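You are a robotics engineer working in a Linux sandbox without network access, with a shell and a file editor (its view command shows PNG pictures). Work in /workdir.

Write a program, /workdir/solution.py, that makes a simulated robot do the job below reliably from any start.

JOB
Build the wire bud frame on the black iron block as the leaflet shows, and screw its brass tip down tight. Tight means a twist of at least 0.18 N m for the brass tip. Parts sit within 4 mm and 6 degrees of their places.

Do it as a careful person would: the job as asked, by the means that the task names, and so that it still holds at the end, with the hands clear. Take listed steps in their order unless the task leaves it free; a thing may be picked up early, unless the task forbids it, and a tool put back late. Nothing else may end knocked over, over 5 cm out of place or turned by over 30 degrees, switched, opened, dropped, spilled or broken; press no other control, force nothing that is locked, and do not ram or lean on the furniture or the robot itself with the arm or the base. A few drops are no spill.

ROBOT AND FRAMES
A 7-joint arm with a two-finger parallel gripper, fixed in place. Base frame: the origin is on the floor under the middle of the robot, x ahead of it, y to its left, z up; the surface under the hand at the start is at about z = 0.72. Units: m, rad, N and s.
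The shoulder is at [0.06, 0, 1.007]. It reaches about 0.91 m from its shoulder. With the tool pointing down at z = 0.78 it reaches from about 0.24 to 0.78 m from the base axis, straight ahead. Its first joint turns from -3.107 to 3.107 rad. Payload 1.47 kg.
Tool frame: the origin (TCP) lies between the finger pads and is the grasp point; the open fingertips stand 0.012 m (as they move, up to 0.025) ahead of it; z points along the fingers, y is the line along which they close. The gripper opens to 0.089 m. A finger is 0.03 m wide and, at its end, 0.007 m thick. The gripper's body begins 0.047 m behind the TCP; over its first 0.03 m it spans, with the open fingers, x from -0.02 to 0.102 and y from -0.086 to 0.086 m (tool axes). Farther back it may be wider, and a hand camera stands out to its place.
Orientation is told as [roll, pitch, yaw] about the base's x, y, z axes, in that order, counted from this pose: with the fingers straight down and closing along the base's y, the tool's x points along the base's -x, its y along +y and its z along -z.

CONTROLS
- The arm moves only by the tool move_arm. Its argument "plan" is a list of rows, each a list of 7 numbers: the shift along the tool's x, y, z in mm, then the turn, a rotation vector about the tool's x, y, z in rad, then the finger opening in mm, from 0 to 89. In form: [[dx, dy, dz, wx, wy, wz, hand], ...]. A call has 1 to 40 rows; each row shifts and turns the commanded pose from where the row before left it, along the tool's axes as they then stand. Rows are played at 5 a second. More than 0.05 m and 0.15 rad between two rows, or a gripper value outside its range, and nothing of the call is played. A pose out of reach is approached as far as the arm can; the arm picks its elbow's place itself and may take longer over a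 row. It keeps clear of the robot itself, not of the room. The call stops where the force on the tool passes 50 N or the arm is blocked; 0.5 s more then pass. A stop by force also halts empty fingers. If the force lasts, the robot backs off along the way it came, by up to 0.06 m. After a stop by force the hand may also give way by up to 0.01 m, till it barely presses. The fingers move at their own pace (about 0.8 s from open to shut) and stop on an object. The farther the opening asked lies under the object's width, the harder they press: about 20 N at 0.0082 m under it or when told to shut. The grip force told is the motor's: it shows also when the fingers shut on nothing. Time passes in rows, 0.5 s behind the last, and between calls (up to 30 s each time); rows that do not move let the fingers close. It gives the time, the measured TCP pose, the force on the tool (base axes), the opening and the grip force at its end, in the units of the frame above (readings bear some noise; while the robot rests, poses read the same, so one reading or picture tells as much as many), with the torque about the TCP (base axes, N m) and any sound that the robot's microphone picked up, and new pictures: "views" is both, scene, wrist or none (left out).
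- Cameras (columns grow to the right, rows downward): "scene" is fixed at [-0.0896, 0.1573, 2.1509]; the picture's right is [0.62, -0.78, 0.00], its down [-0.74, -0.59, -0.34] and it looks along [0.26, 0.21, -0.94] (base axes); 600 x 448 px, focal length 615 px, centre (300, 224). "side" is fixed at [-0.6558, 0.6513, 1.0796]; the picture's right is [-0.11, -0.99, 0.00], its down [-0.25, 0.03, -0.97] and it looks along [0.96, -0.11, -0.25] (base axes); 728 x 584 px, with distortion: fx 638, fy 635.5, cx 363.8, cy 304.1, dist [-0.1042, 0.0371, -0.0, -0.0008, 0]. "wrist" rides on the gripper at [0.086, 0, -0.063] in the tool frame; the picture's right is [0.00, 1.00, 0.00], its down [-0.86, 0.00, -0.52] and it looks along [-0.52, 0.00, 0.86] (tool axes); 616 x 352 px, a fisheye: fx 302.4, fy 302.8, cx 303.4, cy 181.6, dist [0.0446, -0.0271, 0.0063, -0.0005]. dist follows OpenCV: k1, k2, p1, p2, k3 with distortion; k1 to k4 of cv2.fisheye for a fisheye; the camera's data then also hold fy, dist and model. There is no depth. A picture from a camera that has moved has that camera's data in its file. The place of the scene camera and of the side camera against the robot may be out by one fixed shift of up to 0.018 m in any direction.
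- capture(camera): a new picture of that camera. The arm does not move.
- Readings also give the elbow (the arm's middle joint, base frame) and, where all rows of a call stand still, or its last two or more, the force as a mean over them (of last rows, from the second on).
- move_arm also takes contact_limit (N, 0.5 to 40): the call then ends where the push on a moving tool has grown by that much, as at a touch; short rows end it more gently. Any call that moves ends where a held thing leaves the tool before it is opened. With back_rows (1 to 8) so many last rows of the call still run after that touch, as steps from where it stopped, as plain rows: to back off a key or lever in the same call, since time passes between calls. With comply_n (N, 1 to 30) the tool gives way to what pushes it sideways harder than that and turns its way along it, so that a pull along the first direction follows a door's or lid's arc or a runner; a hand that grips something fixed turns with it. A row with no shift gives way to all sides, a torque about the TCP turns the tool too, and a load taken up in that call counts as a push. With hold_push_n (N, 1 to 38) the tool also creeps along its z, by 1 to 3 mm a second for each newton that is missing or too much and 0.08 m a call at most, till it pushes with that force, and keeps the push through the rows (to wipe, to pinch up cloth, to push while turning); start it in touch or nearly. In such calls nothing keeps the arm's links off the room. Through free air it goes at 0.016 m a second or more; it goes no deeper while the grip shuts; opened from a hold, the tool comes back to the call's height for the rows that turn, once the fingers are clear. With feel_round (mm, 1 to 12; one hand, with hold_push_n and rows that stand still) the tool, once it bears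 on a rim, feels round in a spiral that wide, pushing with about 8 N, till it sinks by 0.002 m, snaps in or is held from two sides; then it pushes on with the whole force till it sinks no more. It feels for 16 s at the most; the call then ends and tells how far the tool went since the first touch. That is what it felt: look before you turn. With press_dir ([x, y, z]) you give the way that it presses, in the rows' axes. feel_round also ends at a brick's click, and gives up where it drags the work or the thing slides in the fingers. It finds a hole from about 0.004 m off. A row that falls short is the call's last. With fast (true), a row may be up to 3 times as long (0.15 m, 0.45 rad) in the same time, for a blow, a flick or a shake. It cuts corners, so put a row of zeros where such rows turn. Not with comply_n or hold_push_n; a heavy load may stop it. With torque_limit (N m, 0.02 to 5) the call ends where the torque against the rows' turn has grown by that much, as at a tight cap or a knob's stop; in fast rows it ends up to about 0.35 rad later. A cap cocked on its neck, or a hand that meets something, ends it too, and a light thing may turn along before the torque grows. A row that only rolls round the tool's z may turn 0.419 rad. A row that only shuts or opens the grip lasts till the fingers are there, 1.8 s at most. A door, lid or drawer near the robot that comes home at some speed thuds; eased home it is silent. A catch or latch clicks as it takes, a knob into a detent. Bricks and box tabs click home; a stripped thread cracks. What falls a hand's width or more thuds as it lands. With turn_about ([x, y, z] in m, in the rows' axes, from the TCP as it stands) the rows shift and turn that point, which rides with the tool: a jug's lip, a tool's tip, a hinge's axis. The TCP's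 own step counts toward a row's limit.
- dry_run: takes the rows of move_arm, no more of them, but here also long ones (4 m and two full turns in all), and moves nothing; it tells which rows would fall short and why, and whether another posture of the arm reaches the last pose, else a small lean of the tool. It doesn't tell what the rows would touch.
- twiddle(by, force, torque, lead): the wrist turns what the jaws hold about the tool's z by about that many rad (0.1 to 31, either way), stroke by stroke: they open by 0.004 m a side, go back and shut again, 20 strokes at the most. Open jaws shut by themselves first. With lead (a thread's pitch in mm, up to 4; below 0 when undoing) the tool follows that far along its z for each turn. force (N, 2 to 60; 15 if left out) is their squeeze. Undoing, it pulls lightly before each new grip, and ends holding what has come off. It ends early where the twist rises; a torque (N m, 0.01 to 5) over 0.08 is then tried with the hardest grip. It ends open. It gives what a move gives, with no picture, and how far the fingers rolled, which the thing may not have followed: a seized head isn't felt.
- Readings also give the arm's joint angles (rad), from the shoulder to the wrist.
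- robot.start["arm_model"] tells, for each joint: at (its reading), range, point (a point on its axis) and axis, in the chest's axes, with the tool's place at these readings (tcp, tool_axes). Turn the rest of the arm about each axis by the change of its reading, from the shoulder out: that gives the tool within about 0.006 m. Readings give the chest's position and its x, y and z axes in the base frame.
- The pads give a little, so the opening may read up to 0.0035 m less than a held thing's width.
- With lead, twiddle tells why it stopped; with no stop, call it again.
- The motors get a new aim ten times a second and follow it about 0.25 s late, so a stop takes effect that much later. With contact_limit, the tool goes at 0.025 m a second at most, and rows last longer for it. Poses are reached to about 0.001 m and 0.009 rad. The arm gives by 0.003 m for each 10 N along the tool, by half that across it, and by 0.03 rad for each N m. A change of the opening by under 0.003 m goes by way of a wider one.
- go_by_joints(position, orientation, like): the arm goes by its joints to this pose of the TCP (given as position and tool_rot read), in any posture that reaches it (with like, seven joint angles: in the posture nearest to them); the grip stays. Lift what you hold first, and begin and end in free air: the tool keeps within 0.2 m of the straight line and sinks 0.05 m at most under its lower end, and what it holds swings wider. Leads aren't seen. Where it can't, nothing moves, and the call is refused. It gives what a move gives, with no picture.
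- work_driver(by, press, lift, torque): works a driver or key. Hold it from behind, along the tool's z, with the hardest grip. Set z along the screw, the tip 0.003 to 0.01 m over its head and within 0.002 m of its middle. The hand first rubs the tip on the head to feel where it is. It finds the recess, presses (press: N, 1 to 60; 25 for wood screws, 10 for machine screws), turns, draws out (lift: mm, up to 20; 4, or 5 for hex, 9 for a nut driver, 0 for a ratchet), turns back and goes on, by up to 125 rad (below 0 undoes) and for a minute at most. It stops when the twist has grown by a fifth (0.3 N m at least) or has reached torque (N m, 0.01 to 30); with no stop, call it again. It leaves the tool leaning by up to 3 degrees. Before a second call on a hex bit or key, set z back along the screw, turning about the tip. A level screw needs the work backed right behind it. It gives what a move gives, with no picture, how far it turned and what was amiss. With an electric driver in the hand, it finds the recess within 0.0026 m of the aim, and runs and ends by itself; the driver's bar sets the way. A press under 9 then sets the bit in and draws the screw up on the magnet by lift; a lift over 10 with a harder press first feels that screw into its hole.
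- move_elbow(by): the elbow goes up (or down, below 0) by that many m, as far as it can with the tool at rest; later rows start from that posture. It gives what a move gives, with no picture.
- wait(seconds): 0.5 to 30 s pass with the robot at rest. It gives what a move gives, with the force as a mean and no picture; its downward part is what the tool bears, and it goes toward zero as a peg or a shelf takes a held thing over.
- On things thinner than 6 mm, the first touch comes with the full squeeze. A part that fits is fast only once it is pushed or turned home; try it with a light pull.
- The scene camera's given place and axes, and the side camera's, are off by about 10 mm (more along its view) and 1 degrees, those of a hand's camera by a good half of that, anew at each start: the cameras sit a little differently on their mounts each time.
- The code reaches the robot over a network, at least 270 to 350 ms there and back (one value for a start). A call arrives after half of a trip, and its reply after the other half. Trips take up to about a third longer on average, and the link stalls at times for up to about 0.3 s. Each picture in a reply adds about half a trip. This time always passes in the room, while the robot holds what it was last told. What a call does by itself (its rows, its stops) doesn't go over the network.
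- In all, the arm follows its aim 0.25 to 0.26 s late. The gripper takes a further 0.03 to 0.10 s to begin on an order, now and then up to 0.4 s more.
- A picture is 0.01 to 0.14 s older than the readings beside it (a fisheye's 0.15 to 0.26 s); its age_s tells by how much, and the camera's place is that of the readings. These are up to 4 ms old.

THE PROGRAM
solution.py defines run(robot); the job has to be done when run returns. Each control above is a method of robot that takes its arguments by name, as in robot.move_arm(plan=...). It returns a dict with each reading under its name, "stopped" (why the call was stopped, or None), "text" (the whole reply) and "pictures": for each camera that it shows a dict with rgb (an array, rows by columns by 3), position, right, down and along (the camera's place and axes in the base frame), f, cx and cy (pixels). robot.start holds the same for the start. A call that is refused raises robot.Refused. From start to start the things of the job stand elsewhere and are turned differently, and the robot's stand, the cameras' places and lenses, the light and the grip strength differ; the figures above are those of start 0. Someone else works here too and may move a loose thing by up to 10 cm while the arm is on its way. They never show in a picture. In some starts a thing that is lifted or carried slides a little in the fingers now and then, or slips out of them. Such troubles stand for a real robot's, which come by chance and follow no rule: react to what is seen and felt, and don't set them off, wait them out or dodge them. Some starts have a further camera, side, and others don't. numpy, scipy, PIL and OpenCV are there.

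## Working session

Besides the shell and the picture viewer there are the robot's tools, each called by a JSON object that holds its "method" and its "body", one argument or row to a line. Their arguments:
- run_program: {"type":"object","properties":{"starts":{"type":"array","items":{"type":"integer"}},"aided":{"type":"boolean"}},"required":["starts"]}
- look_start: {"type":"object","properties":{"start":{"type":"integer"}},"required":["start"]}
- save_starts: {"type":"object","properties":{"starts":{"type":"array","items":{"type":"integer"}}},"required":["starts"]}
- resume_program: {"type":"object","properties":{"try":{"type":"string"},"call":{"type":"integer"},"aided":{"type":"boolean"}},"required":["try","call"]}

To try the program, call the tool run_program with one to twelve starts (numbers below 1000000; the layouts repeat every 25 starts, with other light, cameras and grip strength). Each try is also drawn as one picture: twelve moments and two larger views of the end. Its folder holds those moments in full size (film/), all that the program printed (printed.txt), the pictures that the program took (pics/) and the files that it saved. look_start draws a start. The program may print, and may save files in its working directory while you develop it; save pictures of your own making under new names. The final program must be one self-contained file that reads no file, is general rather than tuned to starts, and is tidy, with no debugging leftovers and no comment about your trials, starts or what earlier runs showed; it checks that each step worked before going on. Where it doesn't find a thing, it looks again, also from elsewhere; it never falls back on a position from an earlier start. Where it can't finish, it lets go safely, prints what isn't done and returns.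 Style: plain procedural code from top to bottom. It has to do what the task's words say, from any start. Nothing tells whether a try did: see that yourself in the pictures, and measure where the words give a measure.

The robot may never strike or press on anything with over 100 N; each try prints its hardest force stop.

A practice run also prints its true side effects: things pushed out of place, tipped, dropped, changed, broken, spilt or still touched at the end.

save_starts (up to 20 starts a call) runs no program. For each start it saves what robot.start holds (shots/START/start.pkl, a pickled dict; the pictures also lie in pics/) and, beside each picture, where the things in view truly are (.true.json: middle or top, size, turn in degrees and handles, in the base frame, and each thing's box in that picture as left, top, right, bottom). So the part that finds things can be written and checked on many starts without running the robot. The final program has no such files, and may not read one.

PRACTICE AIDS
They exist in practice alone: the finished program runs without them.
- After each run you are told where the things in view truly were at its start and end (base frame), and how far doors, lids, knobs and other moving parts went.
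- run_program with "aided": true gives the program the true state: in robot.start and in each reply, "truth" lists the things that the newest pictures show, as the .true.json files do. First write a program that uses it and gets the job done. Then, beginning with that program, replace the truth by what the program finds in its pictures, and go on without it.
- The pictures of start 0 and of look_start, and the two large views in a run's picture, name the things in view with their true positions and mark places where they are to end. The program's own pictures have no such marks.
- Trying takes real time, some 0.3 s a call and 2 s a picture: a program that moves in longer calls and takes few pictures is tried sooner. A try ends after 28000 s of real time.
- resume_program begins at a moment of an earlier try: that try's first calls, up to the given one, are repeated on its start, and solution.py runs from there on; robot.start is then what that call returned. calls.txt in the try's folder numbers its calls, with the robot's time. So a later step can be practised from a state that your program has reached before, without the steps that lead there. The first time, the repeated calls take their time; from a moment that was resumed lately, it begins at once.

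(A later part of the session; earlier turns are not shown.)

```bash
cd /workdir && cat src/d_block.py src/e_board.py src/f_prong.py src/g_parts.py
```

```text
# ---------------------------------------------------------------- seeing the block

def spot_block(picture, centre, half):
    """Best match of the grey disc with eight dark slots near centre: score, middle of its top, yaw."""
    step = 1.5 * MM
    points = patch(centre, 0.0, span(half, step), span(half, step))
    red, green, blue, light = shares(sample(picture, points))
    light = np.nan_to_num(light)
    closed = cv2.morphologyEx(light, cv2.MORPH_CLOSE, np.ones((7, 7), np.uint8))
    dark = np.minimum((closed - light) / (closed + 10), 0.5)
    grey = ramp(np.maximum(red, green) - blue, 0.10, 0.05) * ramp(closed, 200, 150) * ramp(closed, 8, 16)
    x, y = np.meshgrid(span(0.066, step), span(0.066, step), indexing="ij")
    radius, angle = np.hypot(x, y), np.arctan2(y, x)
    disc = (radius < 0.064).astype(float)
    greyness = correlate(grey, disc / disc.sum())
    best = (0.0, centre, 0.0)
    for yaw in np.arange(-22.5, 22.5, 3.0) * np.pi / 180:
        aside = radius * np.abs(np.sin(wrap(angle - yaw, np.pi / 4)))
        slots = np.exp(-(aside / 0.0018) ** 2) * (np.abs(radius - SLOT_MIDDLE) < 0.0165)
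        plain = disc * (aside > 0.004)
        score = correlate(dark, slots / slots.sum() - plain / plain.sum()) * greyness ** 2
        peak = np.unravel_index(score.argmax(), score.shape)
        if score[peak] > best[0]:
            best = (float(score[peak]), points[peak], yaw)
    return best


def slot_pixels(picture, block, yaw):
    """The middles of the slots that lie in plain view: pairs of slot number and pixel."""
    along, across = span(0.023, 0.25 * MM), span(0.008, 0.25 * MM)
    middle = np.abs(along) < 0.010
    found = []
    for slot in range(8):
        way = yaw + slot * np.pi / 4
        centre = block + SLOT_MIDDLE * heading(way)
        light = sample(picture, patch(centre, way, along, across)).mean(-1)
        if np.isnan(light).any():
            continue
        dark = 1 - light / np.median(light)
        profile = dark[middle].mean(0)
        if profile.max() < 0.35 or dark.min() < -0.45:
            continue
        weight = np.clip(profile - 0.3 * profile.max(), 0, None)
        aside = weight @ across / weight.sum()
        lengthwise = dark[:, np.abs(across - aside) < MM].mean(1)
        weight = np.clip(lengthwise / max(np.median(lengthwise[middle]), 0.01), 0.25, 0.75) - 0.25
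        if abs(weight.sum() * 0.5 * MM - 0.033) < 0.003:
            outward = weight @ along / weight.sum()
            found.append((slot, project(picture, centre + outward * heading(way) + aside * heading(way + np.pi / 2))))
    return found


def slot_misses(sights, block, yaw, mount):
    misses = [project(picture, block + SLOT_MIDDLE * heading(yaw + slot * np.pi / 4), mount) - pixel
              for picture, slot, pixel in sights]
    return np.ravel(misses)


def fit_mount(pictures):
    """Finds the camera's mount and the block together; gives the number of slots used and their scatter."""
    guesses = [spot_block(picture, S.block, 0.11)[1:] for picture in pictures]
    for _ in range(3):
        sights = []
        for picture, (block, yaw) in zip(pictures, guesses):
            sights += [(picture, *seen) for seen in slot_pixels(picture, block, S.yaw + wrap(yaw - S.yaw, np.pi / 4))]
        if len(sights) < 12:
            return len(sights), np.inf

        def misses(x):
            return np.r_[slot_misses(sights, x[6:9], x[9], x[:6]), x[:6] * 10]

        fit = least_squares(misses, np.r_[S.mount, S.block, S.yaw], x_scale=MM, loss="soft_l1", f_scale=0.3)
        S.mount, S.block, S.yaw = fit.x[:6], fit.x[6:9], fit.x[9]
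        guesses = [(S.block, S.yaw)] * len(pictures)
    return len(sights), float(np.std(fit.fun))


# ---------------------------------------------------------------- seeing the boards and the leaflet

def table_height():
    return S.block[2] - BLOCK_HEIGHT


def cloth_and_wood(colours):
    """How much each colour looks like the green cloth, and like the brown of a board."""
    red, green, blue, light = shares(colours)
    return ramp(green - red, 0.04, 0.12), ramp(red - green, 0.01, 0.04) * ramp(light, 150, 110)


def spot_board(picture, side):
    """Best match of a brown board on the cloth, left (1) or right (-1) of the block: score, middle, yaw."""
    step = 4 * MM
    centre = at_height(S.block, table_height() + BOARD_HEIGHT)
    x, y = np.meshgrid(span(0.115, step), span(0.205, step), indexing="ij")
    outside = np.maximum(np.abs(x) - BOARD_HALF[0], np.abs(y) - BOARD_HALF[1])
    inner, border = (outside < -0.002) * np.where(outside > -0.02, 3.0, 1.0), 1.0 * (outside > 0.002)
    best = (0.0, centre, 0.0)
    for yaw in bearing(S.block) + span(0.8, 0.04):
        points = patch(centre + side * 0.33 * heading(yaw + np.pi / 2), yaw, span(0.26, step), span(0.36, step))
        cloth, wood = cloth_and_wood(sample(picture, points))
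        score = correlate(wood - cloth, inner / inner.sum()).clip(0) * correlate(cloth, border / border.sum())
        peak = np.unravel_index(score.argmax(), score.shape)
        if score[peak] > best[0]:
            best = (float(score[peak]), points[peak], yaw)
    return best


def board_edges(picture, centre, yaw, reach):
    """Points on the board's upper edges, where they stand against the cloth, each with its side's number."""
    steps = span(reach, 0.5 * MM)
    eye = camera(picture)[0]
    found = []
    for side in range(4):
        outward = heading(yaw + side * np.pi / 2)
        middle = centre + BOARD_HALF[side % 2] * outward
        if (eye - middle) @ outward > 0:
            continue
        points = patch(middle, yaw + side * np.pi / 2, steps, span(BOARD_HALF[1 - side % 2] - 0.01, 0.005))
        for row, colours in zip(points.swapaxes(0, 1), sample(picture, points).swapaxes(0, 1)):
            inner, outer = colours[:4].mean(0), colours[-4:].mean(0)
            if np.isnan(colours).any() or cloth_and_wood(inner)[1] < 0.5 or cloth_and_wood(outer)[0] < 0.9:
                continue
            tint = colours[:, 1] - colours[:, 0]
            share = (tint - tint[:4].mean()) / (tint[-4:].mean() - tint[:4].mean())
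            within = (1 - ramp(share, 0.2, 0.8)).mean()
            found.append((side, row[0] + (row[-1] - row[0]) * within))
    return found


def fit_board(pictures, centre, yaw):
    """Fits the board's outline: its middle, its yaw and the number of edge points that agree."""
    agreeing = 0
    for reach in (0.014, 0.006, 0.005):
        edges = [edge for picture in pictures for edge in board_edges(picture, centre, yaw, reach)]
        if len(edges) < 20:
            return centre, yaw, 0
        sides, points = np.array([edge[0] for edge in edges]), np.array([edge[1] for edge in edges])

        def misses(x):
            outward = heading(x[2] + sides * np.pi / 2)
            edge = ((points - np.r_[x[:2], 0]) * outward).sum(1) - BOARD_HALF[sides % 2] - x[3]
            return np.r_[edge, 0.1 * (x[:2] - centre[:2]), 0.3 * x[3]]

        fit = least_squares(misses, [*centre[:2], yaw, 0], x_scale=MM, loss="soft_l1", f_scale=0.3 * MM)
        centre, yaw = at_height(fit.x, centre[2]), fit.x[2]
        agreeing = int((np.abs(fit.fun) < MM).sum())
    return centre, yaw, agreeing



def spot_leaflet(pictures):
    """The middle of the leaflet's lower edge and its yaw: where paper begins behind the block's cloth."""
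    step = 4 * MM
    x, y = np.meshgrid(span(0.024, step), span(LEAFLET_HALF + 0.04, step), indexing="ij")
    inner = (x > 0) & (np.abs(y) < LEAFLET_HALF)
    kernel = inner / inner.sum() - ~inner / (~inner).sum()
    fits = []
    for yaw in table_yaw() + span(0.3, 0.025):
        points = patch(on_table(0.17, 0.05), yaw, span(0.1, step), span(0.4, step))
        colours = np.array([sample(picture, points) for picture in pictures])
        red, green, _, light = shares(colours)
        paper = ramp(green - red, 0.06, 0.02) * ramp(red - green, 0.06, 0.03) * ramp(light, 50, 80)
        score = correlate(paper.sum(0) / np.maximum(np.isfinite(light).sum(0), 1) - 0.5, kernel)
        fits.append((score.max(), (points[np.unravel_index(score.argmax(), score.shape)], yaw)))
    return best_of(fits)

# ---------------------------------------------------------------- seeing a rib

def prong_end(picture, expected, outward, aside, length, width):
    """Where a rib's lowest prong, seen end-on from above, ends: the point at the expected height, and its contrast.

    The end is sought within length of the expected point along outward, and within width along aside.
    """
    step = 0.25 * MM
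    along, across = span(length + 0.007, step), span(width + 0.003, step)
    points = expected + along[:, None, None] * outward + across[None, :, None] * aside
    colours = ndimage.gaussian_filter(np.nan_to_num(sample(picture, points)), (0, 1.5, 0))
    colours = np.sqrt(colours + 10)
    left, middle, right = colours[:, :-24], colours[:, 12:-12], colours[:, 24:]
    wire = np.minimum(np.linalg.norm(middle - left, axis=2), np.linalg.norm(middle - right, axis=2))
    seen = ramp(wire, 0.4, 1.6)
    total = np.cumsum(seen, 0)
    score = ((total[28:-28] - total[:-56]) - (total[56:] - total[28:-28])) / 28
    score += 0.02 * ndimage.uniform_filter1d(wire, 28, 0)[14:-42]
    row, column = np.unravel_index(score.argmax(), score.shape)
    profile = wire[row + 16:row + 41, column]
    inside = np.median(profile[2:9])
    end = along[row + 22] + step * (ramp(profile[6:], 0.3 * inside, 0.7 * inside).sum() - 0.5)
    weight = np.clip(wire[row + 14:row + 26].mean(0) - 0.5 * inside, 0, None)[max(column - 8, 0):column + 9] + 1e-9
    offset = weight @ across[12:-12][max(column - 8, 0):column + 9] / weight.sum()
    return expected + end * outward + offset * aside, float(score[row, column])



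# ---------------------------------------------------------------- seeing loose parts

def spokes(axes, count):
    """Unit vectors all round each of several axes."""
    first = unit(np.cross(axes, [0.59, 0.47, 0.66]))
    angles = np.arange(count)[:, None] * 2 * np.pi / count
    return first[:, None] * np.cos(angles) + np.cross(axes, first)[:, None] * np.sin(angles)


def circle_edges(picture, centres, axes, radius, count):
    """Points round several circles, and the directions that lead across each circle in the picture."""
    outward = spokes(axes, count)
    points = centres[:, None] + radius * outward
    return points, unit(np.cross(np.cross(axes[:, None], outward), points - camera(picture)[0]))


def silhouette(picture, centres, axes, profile):
    """Points on the outline of a round solid in several poses, with outward directions and weights."""
    outward = spokes(unit(centres - camera(picture)[0]), 20)
    along = (outward * axes[:, None]).sum(-1, keepdims=True)
    across = outward - along * axes[:, None]
    extent = along * profile[:, 0] + np.linalg.norm(across, axis=-1, keepdims=True) * profile[:, 1]
    farthest = profile[extent.argmax(-1)]
    corners = centres[:, None] + farthest[..., :1] * axes[:, None] + farthest[..., 1:] * unit(across)
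    sides = np.roll(corners, -1, 1) - corners
    normals = unit(outward + np.roll(outward, -1, 1))
    lengths = np.abs((sides * unit(np.roll(outward, -1, 1) - outward)).sum(-1))
    points = np.concatenate([corners + sides * share for share in (0.17, 0.5, 0.83)], 1)
    return points, np.tile(normals, (1, 3, 1)), np.tile(lengths / lengths.sum(1, keepdims=True), 3) / 3


def pixel_size(picture, centres):
    return np.linalg.norm(centres.mean(0) - camera(picture)[0]) / picture["f"]


def step_across(picture, points, across):
    """How clearly the colour changes across an outline, from 0 to 1 at each of its points."""
    change = sample(picture, points + across, "tone") - sample(picture, points - across, "tone")
    return np.nan_to_num(np.tanh(np.linalg.norm(change, axis=-1) / 2.0), nan=0.2)


def greyness(tone):
    return ramp(tone[..., 2] / (tone.max(-1) + 0.01), 0.72, 0.85)


def wire_strength(left, wire, right):
    """How clearly a grey wire stands out from the colours on both sides of it, from 0 to 1; NaN where hidden."""
    contrast = np.minimum(np.linalg.norm(wire - left, axis=-1), np.linalg.norm(wire - right, axis=-1))
    return np.tanh(contrast / 2.5) * greyness(wire)


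def wire_match(picture, part, centres, axes):
    """How well a rib or a ring in each of these poses follows wires in the picture."""
    points = placed(centres, axes, part.points)
    across = unit(np.cross(placed(0 * centres, axes, part.directions), points - camera(picture)[0]))
    pixels = project(picture, points)
    width = project(picture, points + part.wire * across) - pixels
    clear = 0.7 * width + 1.2 * unit(width)
    left, one, other, right = (look_up(picture, pixels + offset, "tone")
                               for offset in (-clear, -0.2 * width, 0.2 * width, clear))
    return np.nan_to_num(wire_strength(left, (one + other) / 2, right), nan=0.3).mean(1)


def cup_match(picture, centres, axes):
    """How well the cup in each of these poses explains the picture: its hole, its even top, its outline."""
    pixel = pixel_size(picture, centres)
    tops = centres + CUP.half * axes
    hole, rim = (circle_edges(picture, tops, axes, radius, 24) for radius in (0.0047, CUP.profile[-1, 1]))
    outline, outward, weights = silhouette(picture, centres, axes, CUP.profile)
    face = np.nan_to_num(sample(picture, tops[:, None] + 0.013 * spokes(axes, 16), "tone"))
    even = ramp(face.std(1).max(-1), 1.6, 0.6) * greyness(face.mean(1))
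    edges = (0.35 * step_across(picture, hole[0], hole[1] * 1.3 * pixel).mean(1)
             + 0.4 * step_across(picture, rim[0], rim[1] * 1.5 * pixel).mean(1)
             + 0.25 * (step_across(picture, outline, outward * 1.5 * pixel) * weights).sum(1))
    return edges * (0.3 + 0.7 * even)


def tip_match(picture, centres, axes):
    """How well the tip's outline in each of these poses parts brass from what is not brass."""
    pixel = pixel_size(picture, centres)
    outline, outward, weights = silhouette(picture, centres, axes, TIP.profile)
    inside, outside = (np.nan_to_num(sample(picture, outline + outward * way * (2 * pixel + 0.001), "brass"))
                       for way in (-1, 1))
    edge = step_across(picture, outline, outward * 1.3 * pixel)
    return ((inside - outside) * (0.3 + 0.7 * edge) * weights).sum(1)


def match(pictures, part, centres, axes):
    if part is CUP or part is TIP:
        solid_match = cup_match if part is CUP else tip_match
        return np.mean([solid_match(picture, centres, axes[..., 2]) for picture in pictures], 0)
    return np.mean([wire_match(picture, part, centres, axes) for picture in pictures], 0)


def best_pose(rating, pose, shifts, tilts, frame, rounds):
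    """Searches round a pose, so far along and about the axes of the frame, for the best rating and its pose."""
    random = np.random.default_rng(0)

    def poses(trials):
        steps = np.clip(trials, -3, 3) * np.r_[shifts, tilts]
        return pose[0] + steps[:, :3] @ frame.T, turn(steps[:, 3:] @ frame.T) @ pose[1]

    mean, scatter, best = np.zeros(6), np.eye(6), np.zeros((1, 6))
    for count in [600] + [160] * rounds:
        trials = np.vstack([best, random.multivariate_normal(mean, scatter, count)])
        leaders = trials[np.argsort(0.002 * (trials ** 2).sum(1) - rating(*poses(trials)))[:20]]
        weights = np.linspace(2, 0.1, 20) / 21
        scatter = 0.25 * scatter + 0.75 * np.cov(leaders.T, aweights=weights)
        mean, best = weights @ leaders, leaders[:1]
    centres, axes = poses(best)
    return float(rating(centres, axes)[0]), (centres[0], axes[0])


def fit_part(pictures, part, pose, shifts, tilts, frame=None, rounds=14):
    """The match and the pose of the part that explain the pictures best; the frame is the part's own by default."""
    return best_pose(lambda *poses: match(pictures, part, *poses), pose, shifts, tilts,
                     pose[1] if frame is None else frame, rounds)


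def best_of(fits):
    return max(fits, key=lambda fit: fit[0], default=(0.0, None))


def likely_places(picture, part, centre, half):
    """The few places on the table near centre that look most like a round part."""
    step = 1.5 * MM
    points = patch(at_height(centre, table_height() + 0.024), 0.0, span(half, step), span(half, step))
    radius = np.hypot(*np.meshgrid(span(part.radius + 0.012, step), span(part.radius + 0.012, step)))

    def mean_within(image, inner, outer):
        zone = (radius >= inner) & (radius < outer)
        return correlate(np.nan_to_num(image), zone / zone.sum())

    tone = np.nan_to_num(sample(picture, points, "tone"))
    if part is TIP:
        brass = sample(picture, points, "brass")
        score = mean_within(brass, 0, 0.011) - mean_within(brass, 0.020, 0.025)
    elif part is CUP:
        green = tone[..., 1]
        face = mean_within(green, 0.008, 0.016)
        uneven = np.sqrt(np.abs(mean_within(green ** 2, 0.008, 0.016) - face ** 2))
        hole = np.abs(face - mean_within(green, 0, 0.003))
        score = np.tanh(hole / 3) * ramp(uneven, 1.5, 0.2) * mean_within(greyness(tone), 0.008, 0.016) ** 2
    else:
        ridge = cv2.morphologyEx(tone[..., 2], cv2.MORPH_TOPHAT, np.ones((7, 7), np.uint8))
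        score = mean_within(np.tanh(ridge / 2) * greyness(tone), part.radius - 0.003, part.radius + 0.003)
    score *= ground(points) < table_height() + HOLDER_HEIGHT + MM
    peaks = np.argwhere((score == ndimage.maximum_filter(score, 13)) & (score > 0.15))
    return [points[tuple(peak)] for peak in sorted(peaks, key=lambda peak: -score[tuple(peak)])[:3]]


def spot_round_part(pictures, part, centre, half):
    """The match and the pose of a ring, the cup or the tip, if it lies on the table near centre."""
    places = []
    for place in (place for picture in pictures for place in likely_places(picture, part, centre, half)):
        if all(np.linalg.norm(place - other) > 0.008 for other in places):
            places.append(place)
    drop = 0.010 if part is CUP else 0.004
    _, pose = best_of(fit_part(pictures, part, (place - drop * UP, np.eye(3)), [0.004, 0.004, 0.005], [0.12, 0.12, 0],
                               rounds=6) for place in places)
    if pose is None:
        return 0.0, None
    guesses = [pose[1][:, 2], UP] + (list(unit(heading(np.arange(6) * np.pi / 3) + 0.2 * UP)) if part is TIP else [])
    tilt = 0.25 if part is TIP else 0.003 / part.radius
    return best_of(fit_part(pictures, part, (pose[0], axes_about(guess)), [0.003] * 3, [tilt, tilt, 0])
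                   for guess in guesses)


def thin_wires(picture):
    """For each pixel, how clearly a thin wire runs through or beside it."""
    tone = picture["tone"]
    strengths = [wire_strength(np.roll(tone, step, (0, 1)), tone, np.roll(tone, (-step[0], -step[1]), (0, 1)))
                 for step in ((0, 3), (2, 2), (3, 0), (2, -2))]
    return cv2.GaussianBlur(cv2.dilate(np.nan_to_num(np.max(strengths, 0), nan=0.3), np.ones((3, 3))), (0, 0), 0.8)


def spot_rib(pictures, centre, half):
    """The match and the pose of a rib that lies or leans anywhere near centre, other than the standing ones."""
    step, random = 3 * MM, np.random.default_rng(0)
    floor = patch(at_height(centre, table_height()), 0.0, span(half, step), span(half, step))
    heights = np.arange(0.0, 0.27, step)
    cells = floor[:, :, None] + heights[:, None] * UP
    views = [np.nan_to_num(sample(dict(picture, wires=thin_wires(picture)), cells.reshape(len(cells), -1, 3), "wires"),
                           nan=0.3) for picture in pictures]
    wires = np.prod(views, 0).reshape(cells.shape[:3]) ** (1 / len(views))
    wires *= (cells[..., 2] > ground(floor)[..., None] - step) & (ground(floor) < table_height() + 0.15)[..., None]
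    strong = np.argwhere(wires > 0.35)
    known = cKDTree(obstacles(RIB)).query(cells[tuple(strong.T)], distance_upper_bound=0.008)[0] < np.inf
    wires[tuple(strong[known].T)] = 0.2
    near_wire = np.pad(ndimage.uniform_filter(ndimage.maximum_filter(wires, 3), 3), 1)

    def rating(centres, axes, every=2):
        index = ((placed(centres, axes, RIB.points[::every]) - cells[0, 0, 0]) / step + 1.5).astype(int)
        return near_wire[tuple(np.moveaxis(np.clip(index, 0, np.array(near_wire.shape) - 1), -1, 0))].mean(1)

    peaks = np.argwhere((wires == ndimage.maximum_filter(wires, 3)) & (wires > 0.4))
    ends = cells[tuple(peaks[np.argsort(-wires[tuple(peaks.T)])[:1200]].T)]
    gaps = np.linalg.norm(ends[:, None] - ends, axis=-1)
    pairs = np.argwhere((gaps > 0.09) & (gaps < 0.17))
    if len(pairs) == 0:
        return 0.0, None
    shares_along = np.linspace(0.1, 0.9, 9)[:, None, None]
    lines = ends[pairs[:, 0]] * shares_along + ends[pairs[:, 1]] * (1 - shares_along)
    joined = ndimage.maximum_filter(wires, 5)[tuple(np.moveaxis(((lines - cells[0, 0, 0]) / step).round().astype(int), -1, 0))]
    pairs = pairs[np.argsort(-joined.mean(0))[:20000]]
    first, second = ends[pairs[random.integers(len(pairs), size=150000)].T]
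    own_gaps = np.linalg.norm(RIB.points[:, None] - RIB.points, axis=-1) * (RIB.points[:, None, 2] < RIB.points[:, 2])
    order = np.argsort(own_gaps, None)
    chosen = np.searchsorted(own_gaps.ravel()[order], np.linalg.norm(second - first, axis=1) + random.normal(0, MM, len(first)))
    low, high = (RIB.points[index] for index in np.unravel_index(order[chosen], own_gaps.shape))

    def frames(along, aside):
        aside = unit(np.cross(along, aside))
        return np.stack([unit(along), aside, np.cross(unit(along), aside)], -1)

    axes = frames(second - first, random.normal(size=first.shape)) @ frames(high - low, np.eye(3)[1]).swapaxes(1, 2)
    centres = first - (axes @ low[..., None])[..., 0]
    guesses = []
    for index in np.argsort(-rating(centres, axes, 4))[:2000]:
        if len(guesses) < 24 and all(np.linalg.norm(centres[index] - other[0]) + 0.02 * np.linalg.norm(axes[index] - other[1])
                                     > 0.025 for other in guesses):
            guesses.append((centres[index], axes[index]))
    rough = [best_pose(rating, pose, [0.004] * 3, [0.05, 0.05, 0.2], pose[1], 6)[1] for pose in guesses]
    fits = sorted((fit_part(pictures, RIB, pose, [0.0015] * 3, [0.02, 0.02, 0.1], rounds=3) for pose in rough),
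                  key=lambda fit: -fit[0])
    note('ribfits', len(peaks), len(pairs), np.array([fit[0] for fit in fits[:8]]))
    return best_of(fit_part(pictures, RIB, pose, [0.002] * 3, [0.02, 0.02, 0.1]) for _, pose in fits[:3])
```

```bash
cd /workdir && cat src/h_survey.py src/i_room.py src/l_ribs.py src/z_run.py
```

```text
# ---------------------------------------------------------------- finding the work

def find_block():
    """Looks along the table until the block shows."""
    start = bearing(S.pose[0])
    for attempt, way in enumerate((0.6 * start, 0.0, 0.6, -0.6, 1.2, -1.2, 0.3, -0.3, 0.9, -0.9)):
        target = at_height(SHOULDER + 0.56 * heading(way), 0.75)
        pose = viewpoint(target, 0.44, way, 0.5, 1.08)
        if attempt == 0:
            go_by_joints(*pose)
        picture = look_from(pose)
        score, block, yaw = spot_block(picture, target, 0.45)
        if score > 0.1:
            picture = look_from(viewpoint(block, 0.42, bearing(block), 0.35, 1.05))
            score, S.block, S.yaw = spot_block(picture, block, 0.15)
            if score > 0.15:
                return picture
    raise Unfinished("the iron block was not found")


def block_views(twist):
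    """Poses all round the block, two of them leaning, from which the camera's mount can be told."""
    way = bearing(S.block)
    poses = []
    for yaw, slant, lean in ((2.3, 0.3, 0), (1.1, 0.55, 0.4), (0, 0.1, 0), (-1.1, 0.55, -0.4), (-2.3, 0.3, 0)):
        place, axes = viewpoint(S.block, 0.36 + 0.1 * abs(lean), way + yaw + twist, slant, 1.02)
        swing = turn(heading(way) * lean)
        poses.append((S.block + swing @ (place - S.block), swing @ axes))
    return poses


def find_board(picture, side):
    """Finds one parts board roughly and takes a picture from above it."""
    score, centre, yaw = spot_board(picture, side)
    if score < 0.3:
        centre, yaw = S.block + side * 0.28 * heading(bearing(S.block) + np.pi / 2), bearing(S.block)
    for distance in (0.38, 0.44, 0.40):
        picture = look_from(viewpoint(centre, distance, yaw, 0.3, 1.02))
        score, found, turned = spot_board(picture, side)
        if score > 0.5 and np.linalg.norm(found - centre) < 0.04:
            return picture, found, turned
        if score > 0.2:
            centre, yaw = found, turned
    raise Unfinished("a parts board was not found")


def survey():
    """Finds the block and the two boards, and how the hand's camera sits on its mount."""
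    move(at_height(S.pose[0], max(S.pose[0][2], 1.13)))
    pictures = [find_block()]
    boards = {1: find_board(pictures[0], 1)}
    pictures += [look_from(pose) for pose in block_views(0.0)]
    boards[-1] = find_board(pictures[0], -1)
    pictures += [boards[1][0], boards[-1][0]]
    for twist in (0.4, -0.4, None):
        count, scatter = fit_mount(pictures)
        note('mount', count, scatter, S.mount * 1000, S.block * 1000, np.degrees(S.yaw))
        if count >= 30 and scatter < 0.4:
            break
        if twist is None:
            raise Unfinished("the block's slots could not be measured")
        pictures = [look_from(pose) for pose in block_views(twist)]
    S.boards = {}
    for side, (picture, centre, yaw) in boards.items():
        centre, yaw, agreeing = fit_board([picture], at_height(centre, table_height() + BOARD_HEIGHT), yaw)
        note('board', side, centre * 1000, np.degrees(yaw), agreeing)
        if agreeing < 60:
            raise Unfinished("a parts board could not be measured")
        S.boards[side] = (centre, yaw)
    score, S.leaflet = spot_leaflet(pictures)
    note('leaflet', score, S.leaflet[0] * 1000, np.degrees(S.leaflet[1]))
    if score < 0.3:
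        S.leaflet = (on_table(0.115, 0.05), table_yaw())


def lay_out():
    """Notes the slots, the holders with their ribs, and the rings on their rails."""
    ways = sorted(S.yaw + np.arange(8) * np.pi / 4, key=lambda way: wrap(way - bearing(S.block)))
    S.slots = [SimpleNamespace(foot=S.block + SLOT_MIDDLE * heading(way) - SLOT_DEPTH * UP, yaw=way, depth=SLOT_DEPTH,
                               filled=False) for pair in zip(ways[4:], ways[3::-1]) for way in pair]
    S.holders = [SimpleNamespace(foot=on_board(side, *holder), yaw=S.boards[side][1], filled=True,
                                 depth=HOLDER_HEIGHT - BOARD_HEIGHT) for holder in HOLDERS for side in (1, -1)]
    S.poses = {ring.name: at_home(ring) for ring in RINGS}


def at_home(ring):
    height = BOARD_HEIGHT if ring is BAND else RAIL_HEIGHT
    return at_height(on_board(*ring.home), table_height() + height + ring.half), np.eye(3)


def on_board(side, outward, inward):
    """The point of a board that lies so far from its middle, away from the robot and toward the block."""
    centre, yaw = S.boards[side]
    return centre + outward * heading(yaw) - side * inward * heading(yaw + np.pi / 2)



# ---------------------------------------------------------------- what is in the way

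def table_yaw():
    return (S.boards[1][1] + S.boards[-1][1]) / 2


def on_table(outward, leftward):
    """The point of the table that lies so far from the block, away from the robot and to the left."""
    return at_height(S.block + outward * heading(table_yaw()) + leftward * heading(table_yaw() + np.pi / 2),
                     table_height())


def ground(points, margin=0.0):
    """The height of the table, the boards, the block or the leaflet within margin of each point."""
    heights = BLOCK_HEIGHT * (np.linalg.norm((points - S.block)[..., :2], axis=-1) < BLOCK_RADIUS + margin)
    for side, (centre, yaw) in S.boards.items():
        outward, inward = (points - centre) @ heading(yaw), (points - centre) @ heading(yaw - side * np.pi / 2)
        boxes = ([((0, 0), BOARD_HALF, BOARD_HEIGHT)] + [(*rail, RAIL_HEIGHT) for rail in RAILS[side]]
                 + [(holder, HOLDER_HALF, HOLDER_HEIGHT) for holder in HOLDERS])
        for middle, half, height in boxes:
            beyond = np.maximum(np.abs(outward - middle[0]) - half[0], np.abs(inward - middle[1]) - half[1])
            heights = np.maximum(heights, height * (beyond < margin))
    edge, yaw = S.leaflet
    behind, aside = (points - edge) @ heading(yaw) + margin, (points - edge) @ heading(yaw + np.pi / 2)
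    under = (np.abs(aside) < LEAFLET_HALF + margin) & (behind < LEAFLET_DEPTH + 2 * margin)
    return table_height() + np.maximum(heights, under * np.minimum(behind * LEAFLET_SLOPE, LEAFLET_HEIGHT))


def standing(stand):
    """The pose of a rib that stands upright in a slot or a holder."""
    axes = turn(UP * stand.yaw)
    return stand.foot - axes @ RIB_FOOT, axes


def obstacles(but, stands=None):
    """Points on the rod, on the standing ribs and on all parts but one."""
    rod = S.block + np.linspace(0, ROD_HEIGHT, 30)[:, None, None] * UP + circle(0.004, 0.0, 3)
    ribs = [placed(*standing(stand), RIB.points) for stand in (S.slots + S.holders if stands is None else stands)
            if stand.filled]
    parts = [placed(*S.poses[part.name], part.points) for part in PARTS if part is not but and part.name in S.poses]
    return np.vstack([*rod, *ribs, *parts])


def fingertip(opening):
    """How far the fingers' ends stand ahead of the TCP; they swing on links 55 mm long."""
    return (55 * np.sqrt(1 - ((opening - 18) / 110) ** 2) - 30.5) * MM


def hand_boxes(openings):
    """For each opening, boxes round one half of the hand: four on the finger, then body, camera and wrist."""
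    side, end = openings / 2, fingertip(openings) / MM
    boxes = [(-15, side, end - 17, 15, side + 7, end), (-15, side, end - 42, 15, side + 13, end - 17),
             (-15, side, end - 58, 15, side + 20, end - 42), (-15, side, -47, 15, side + 34, end - 58),
             (-22, 0, -90, 22, np.maximum(52, side + 42), -47), (22, 0, -100, 110, 20, -54), (-45, 0, -290, 45, 50, -90)]
    return np.stack([np.stack(np.broadcast_arrays(side, *box)[1:], -1) for box in boxes], 1) * MM


def box_points(boxes):
    """Points on each of the hand's boxes and on its mirror image."""
    parts = np.stack(np.meshgrid((0, 0.5, 1), (0, 1), (0, 0.5, 1)), -1).reshape(-1, 3)
    points = boxes[..., None, :3] * (1 - parts) + boxes[..., None, 3:] * parts
    return np.concatenate([points, points * [1, -1, 1]], -2)


def crowding(room, wanted):
    """The cost of having less room than is wanted; from BLOCKED on there is none."""
    return 3 * (1 - room / wanted).clip(0, 1) ** 2 + (room < 0) * (BLOCKED - 2000 * room)


def cost_of_points(points, places, axes, openings):
    """For each tool pose, the cost of the hand's and the forearm's nearness to some points."""
    local = (points - places[:, None]) @ axes
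    local[..., 1] = np.abs(local[..., 1])
    costs = np.zeros(len(places))
    for box, wanted in zip(hand_boxes(openings).swapaxes(0, 1), HAND_ROOM):
        beyond = np.maximum(box[:, None, :3] - local, local - box[:, None, 3:])
        room = np.maximum(np.maximum(beyond[..., 0], beyond[..., 1]), beyond[..., 2]).min(1)
        costs += crowding(room - 1.5 * MM, wanted)
    return costs + crowding(cKDTree(points).query(forearm(places, axes))[0].min(1) - FOREARM_RADIUS, 0.02)


def cost_of_ground(places, axes, openings):
    """For each tool pose, the cost of the hand's and the forearm's nearness to the ground."""
    costs = np.zeros(len(places))
    for box, wanted in zip(box_points(hand_boxes(openings)).swapaxes(0, 1), HAND_ROOM):
        points = placed(places, axes, box)
        room = [(points[..., 2] - ground(points, margin)).min(1) for margin in (0.2 * wanted, wanted)]
        costs += crowding(np.minimum(room[0], room[1].clip(0.3 * wanted)), wanted)
    arm = forearm(places, axes)
    return costs + crowding((arm[..., 2] - ground(arm, 0.04)).min(1) - FOREARM_RADIUS, 0.02)


def forearm(places, axes):
    """Points along the forearm for each tool pose, with the elbow up."""
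    arm = places - SHOULDER
    across = unit(arm - axes[..., 2] * (arm * axes[..., 2]).sum(-1, keepdims=True))
    wrist = arm - 0.247 * axes[..., 2] - 0.076 * across
    reach = np.linalg.norm(wrist, axis=-1, keepdims=True)
    rise = np.arccos(np.clip((reach ** 2 + 0.351 ** 2 - 0.298 ** 2) / (2 * 0.351 * reach), -1, 1))
    upward = unit(UP - wrist * wrist[:, 2:] / reach ** 2)
    toward_elbow = np.sin(rise) * upward - np.cos(rise) * wrist / reach
    return SHOULDER + wrist[:, None] + np.linspace(0, 0.3, 7)[:, None] * toward_elbow[:, None]


def cost_of_posture(places, axes):
    """For each tool pose, the cost of a stretched arm, a twisted wrist and a long turn to get there."""
    costs = []
    for pose in zip(places, axes):
        lean, roll = lean_and_roll(*pose)
        inward = lean @ heading(bearing(pose[0]) + np.pi / 2)
        costs.append(crowding(0.645 - stretch(*pose), 0.012) + 0.3 * abs(roll) + 5 * max(0.0, abs(roll) - 2.4)
                     + 30 * max(0.0, inward - 0.5) + 0.5 * np.linalg.norm(turn_of(S.pose[1].T @ pose[1])))
    return np.array(costs)


def backed_off(places, axes, distance):
    """Where the tool is on its way from or to a grip: first back and up, then straight up."""
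    return places + min(distance, 0.07) * unit(UP - axes[..., 2]) + max(distance - 0.07, 0.0) * UP


def hindrance(places, axes, openings, points):
    """For each tool pose, the cost of getting there past the ground and the points."""
    points = points[np.linalg.norm(level(places.mean(0)) - points * [1, 1, 0], axis=1) < 0.45]
    costs = []
    for way in (backed_off(places, axes, distance) for distance in (0.0, 0.03, 0.07, 0.14)):
        costs.append(cost_of_ground(way, axes, openings) + (len(points) and cost_of_points(points, way, axes, openings)))
    return np.max(costs, 0) + cost_of_posture(places, axes)

# ---------------------------------------------------------------- the ribs

def on_rib(foot, axes, offsets):
    """A point of a rib, given its foot and the axes of a tool that would grip it squarely."""
    return foot + offsets[0] * axes[:, 0] - offsets[1] * axes[:, 2]


def rib_tilt(foot, yaw):
    """Looks down on a rib that stands in a slot; gives how far it tilts outward, or None if it is not there."""
    axes = upright(yaw)
    over = at_height(on_rib(foot, axes, RIB_GRIP), clear_height())
    picture = look_from((over, within_reach(over, axes)))
    expected = on_rib(foot, axes, RIB_PRONG)
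    seen, contrast = prong_end(picture, expected + 0.003 * axes[:, 0], axes[:, 0], axes[:, 1], 0.012, 0.006)
    note('look', (seen - expected) @ axes * 1000, contrast)
    return float((seen - expected) @ axes[:, 0] / 0.062) if contrast > 0.6 else None


def grip_rib(foot, axes):
    """Comes down over a standing rib and shuts the fingers on it."""
    S.opening = 28.0
    elbow_up()
    S.tag = 'down'
    if not play(carry(np.zeros(3), [on_rib(foot, axes, RIB_GRIP)], axes, limit=0.642)):
        return False
    S.tag = 'closed'
    fingers(0.0, 3, views="wrist")
    return 1.5 < gap() < 5.0


def let_go_of_rib():
    fingers(16.0, 2)
    rise()


def stands_upright(foot, yaw):
    """Checks that a rib stands in a slot, and rights it if it is wedged. False if it is not there."""
    axes = upright(yaw)
    for _ in range(4):
        S.tag = 'over'
        tilt = rib_tilt(foot, yaw)
        if tilt is None or abs(tilt) < 0.045:
            return tilt is not None
        if grip_rib(foot, turn(heading(yaw + np.pi / 2) * tilt) @ axes):
            S.tag = 'right'
            play(line(S.pose, holding(np.zeros(3), on_rib(foot, axes, RIB_GRIP), axes, 0.642), 0.006))
        let_go_of_rib()
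    return False


def held_prong():
    """Where the held rib's lowest prong ends, along the tool's x; None if it is not seen."""
    place, axes = reading()
    expected = place + axes @ np.array([RIB_PRONG[0] - RIB_GRIP[0], 0.0, RIB_GRIP[1] - RIB_PRONG[1]])
    seen, contrast = prong_end(wrist_picture(), expected, axes[:, 0], axes[:, 1], 0.014, 0.002)
    note('prong', (in_tool(seen) - in_tool(expected)) * 1000, contrast)
    return in_tool(seen)[0] if contrast > 0.6 else None


def carry_rib(foot, way):
    """Lifts the gripped rib and brings it just over the block, a little outside the slot that points that way."""
    beside = S.block + (SLOT_MIDDLE + 0.025) * heading(way)
    high = S.block[2] + RIB_HEIGHT + 0.011
    S.tag = 'lift'
    poses = line(S.pose, (S.pose[0] + 0.024 * UP, S.pose[1]), 0.008)
    poses += carry(foot, [at_height(where(foot), high)], S.pose[1], poses[-1])
    poses += arc(poses[-1], holding(foot, at_height(beside, high), upright(way)))
    poses += carry(foot, [beside + 0.016 * UP], upright(way), poses[-1], 0.64)
    return play(poses, still=3, views="wrist") and gap() > 1.0


def insert_rib(foot, slid, way):
    """Feels for the slot with the rib's foot and pushes it home. False if the rib has left the fingers.

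    slid is how far the prong has been seen to shift outward in the fingers.
    """
    mouth = S.block + SLOT_MIDDLE * heading(way)
    outward, aside = heading(way), heading(way + np.pi / 2)
    sag = 0.0
    for along, across in SLOT_PROBES:
        shift = 1.6 * (slid - 0.26 * sag) * (abs(slid) > 0.7 * MM) + along * MM
        point = foot + [shift, 0.0, sag]
        axes = turn(aside * max(0.0, shift - 0.002) / RIB_GRIP[1]) @ upright(way)
        target = mouth + across * MM * aside
        S.tag = 'aim'
        play(carry(point, [target + (0.005 if sag else 0.012) * UP], axes, limit=0.643), still=2)
        aim(point, target, outward)
        miss = target - where(point)
        top = S.pose[0]
        S.tag = 'push'
        move(top - (where(foot)[2] - mouth[2] + SLOT_DEPTH + 0.004) * UP, contact_limit=3.0)
        depth = mouth[2] - where(foot)[2]
        note('probe', along, across, 'slid', slid * 1000, 'shift', shift * 1000, 'miss', np.array([miss @ outward, miss @ aside]) * 1000, 'depth', depth * 1000, gap())
        if gap() < 1.0:
            return False
        if depth > 0.005:
            if depth < SLOT_DEPTH - 0.003:
                move(S.pose[0] - (SLOT_DEPTH - depth) * UP, contact_limit=6.0)
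            return True
        sag = max(0.1 * MM, 0.5 * MM - depth)
        S.tag = 'back'
        move(S.pose[0] + 0.005 * UP)
    raise Unfinished("a rib does not go into its slot")


def set_rib(source, yaw, way):
    """Takes the rib from the holder at source and stands it in the slot that points that way."""
    seat = S.block + SLOT_MIDDLE * heading(way) - SLOT_DEPTH * UP
    for _ in range(4):
        if not stands_upright(source, yaw):
            raise Unfinished("a rib is not in its holder")
        if grip_rib(source, upright(yaw)):
            foot, before = in_tool(source) * [1, 0, 1], held_prong()
            if carry_rib(foot, way):
                now = held_prong()
                if insert_rib(foot, 0.0 if before is None or now is None else now - before, way):
                    S.tag = 'open'
                    let_go_of_rib()
                    if stands_upright(seat, way):
                        return
                    raise Unfinished("a rib does not stand in its slot")
        note('LOST', S.reply['text'].splitlines()[-1][:50], S.reply['position'], [(t['centre'], t['tilt']) for t in S.reply.get('truth') or [] if t['name'] == 'wire rib' and t['tilt'] > 2])
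        let_go_of_rib()
    raise Unfinished("a rib could not be carried to its slot")


def set_ribs():
    ways = sorted(S.yaw + np.arange(8) * np.pi / 4, key=lambda way: wrap(way - bearing(S.block)))
    for holder, left, right in zip(HOLDERS, ways[4:], ways[3::-1]):
        for side, way in ((1, left), (-1, right)):
            set_rib(on_board(side, *holder), S.boards[side][1], way)


# ---------------------------------------------------------------- the job

def run(robot):
    S.robot, S.reply, S.opening, S.mount, S.loose = robot, robot.start, 89.0, np.zeros(6), {}
    S.pose = reading()
    try:
        survey()
        set_ribs()
        set_rings()
        set_cup()
        set_tip()
        print("done")
    except Unfinished as trouble:
        note('UNFINISHED', trouble)
        print("Not done:", trouble)
```

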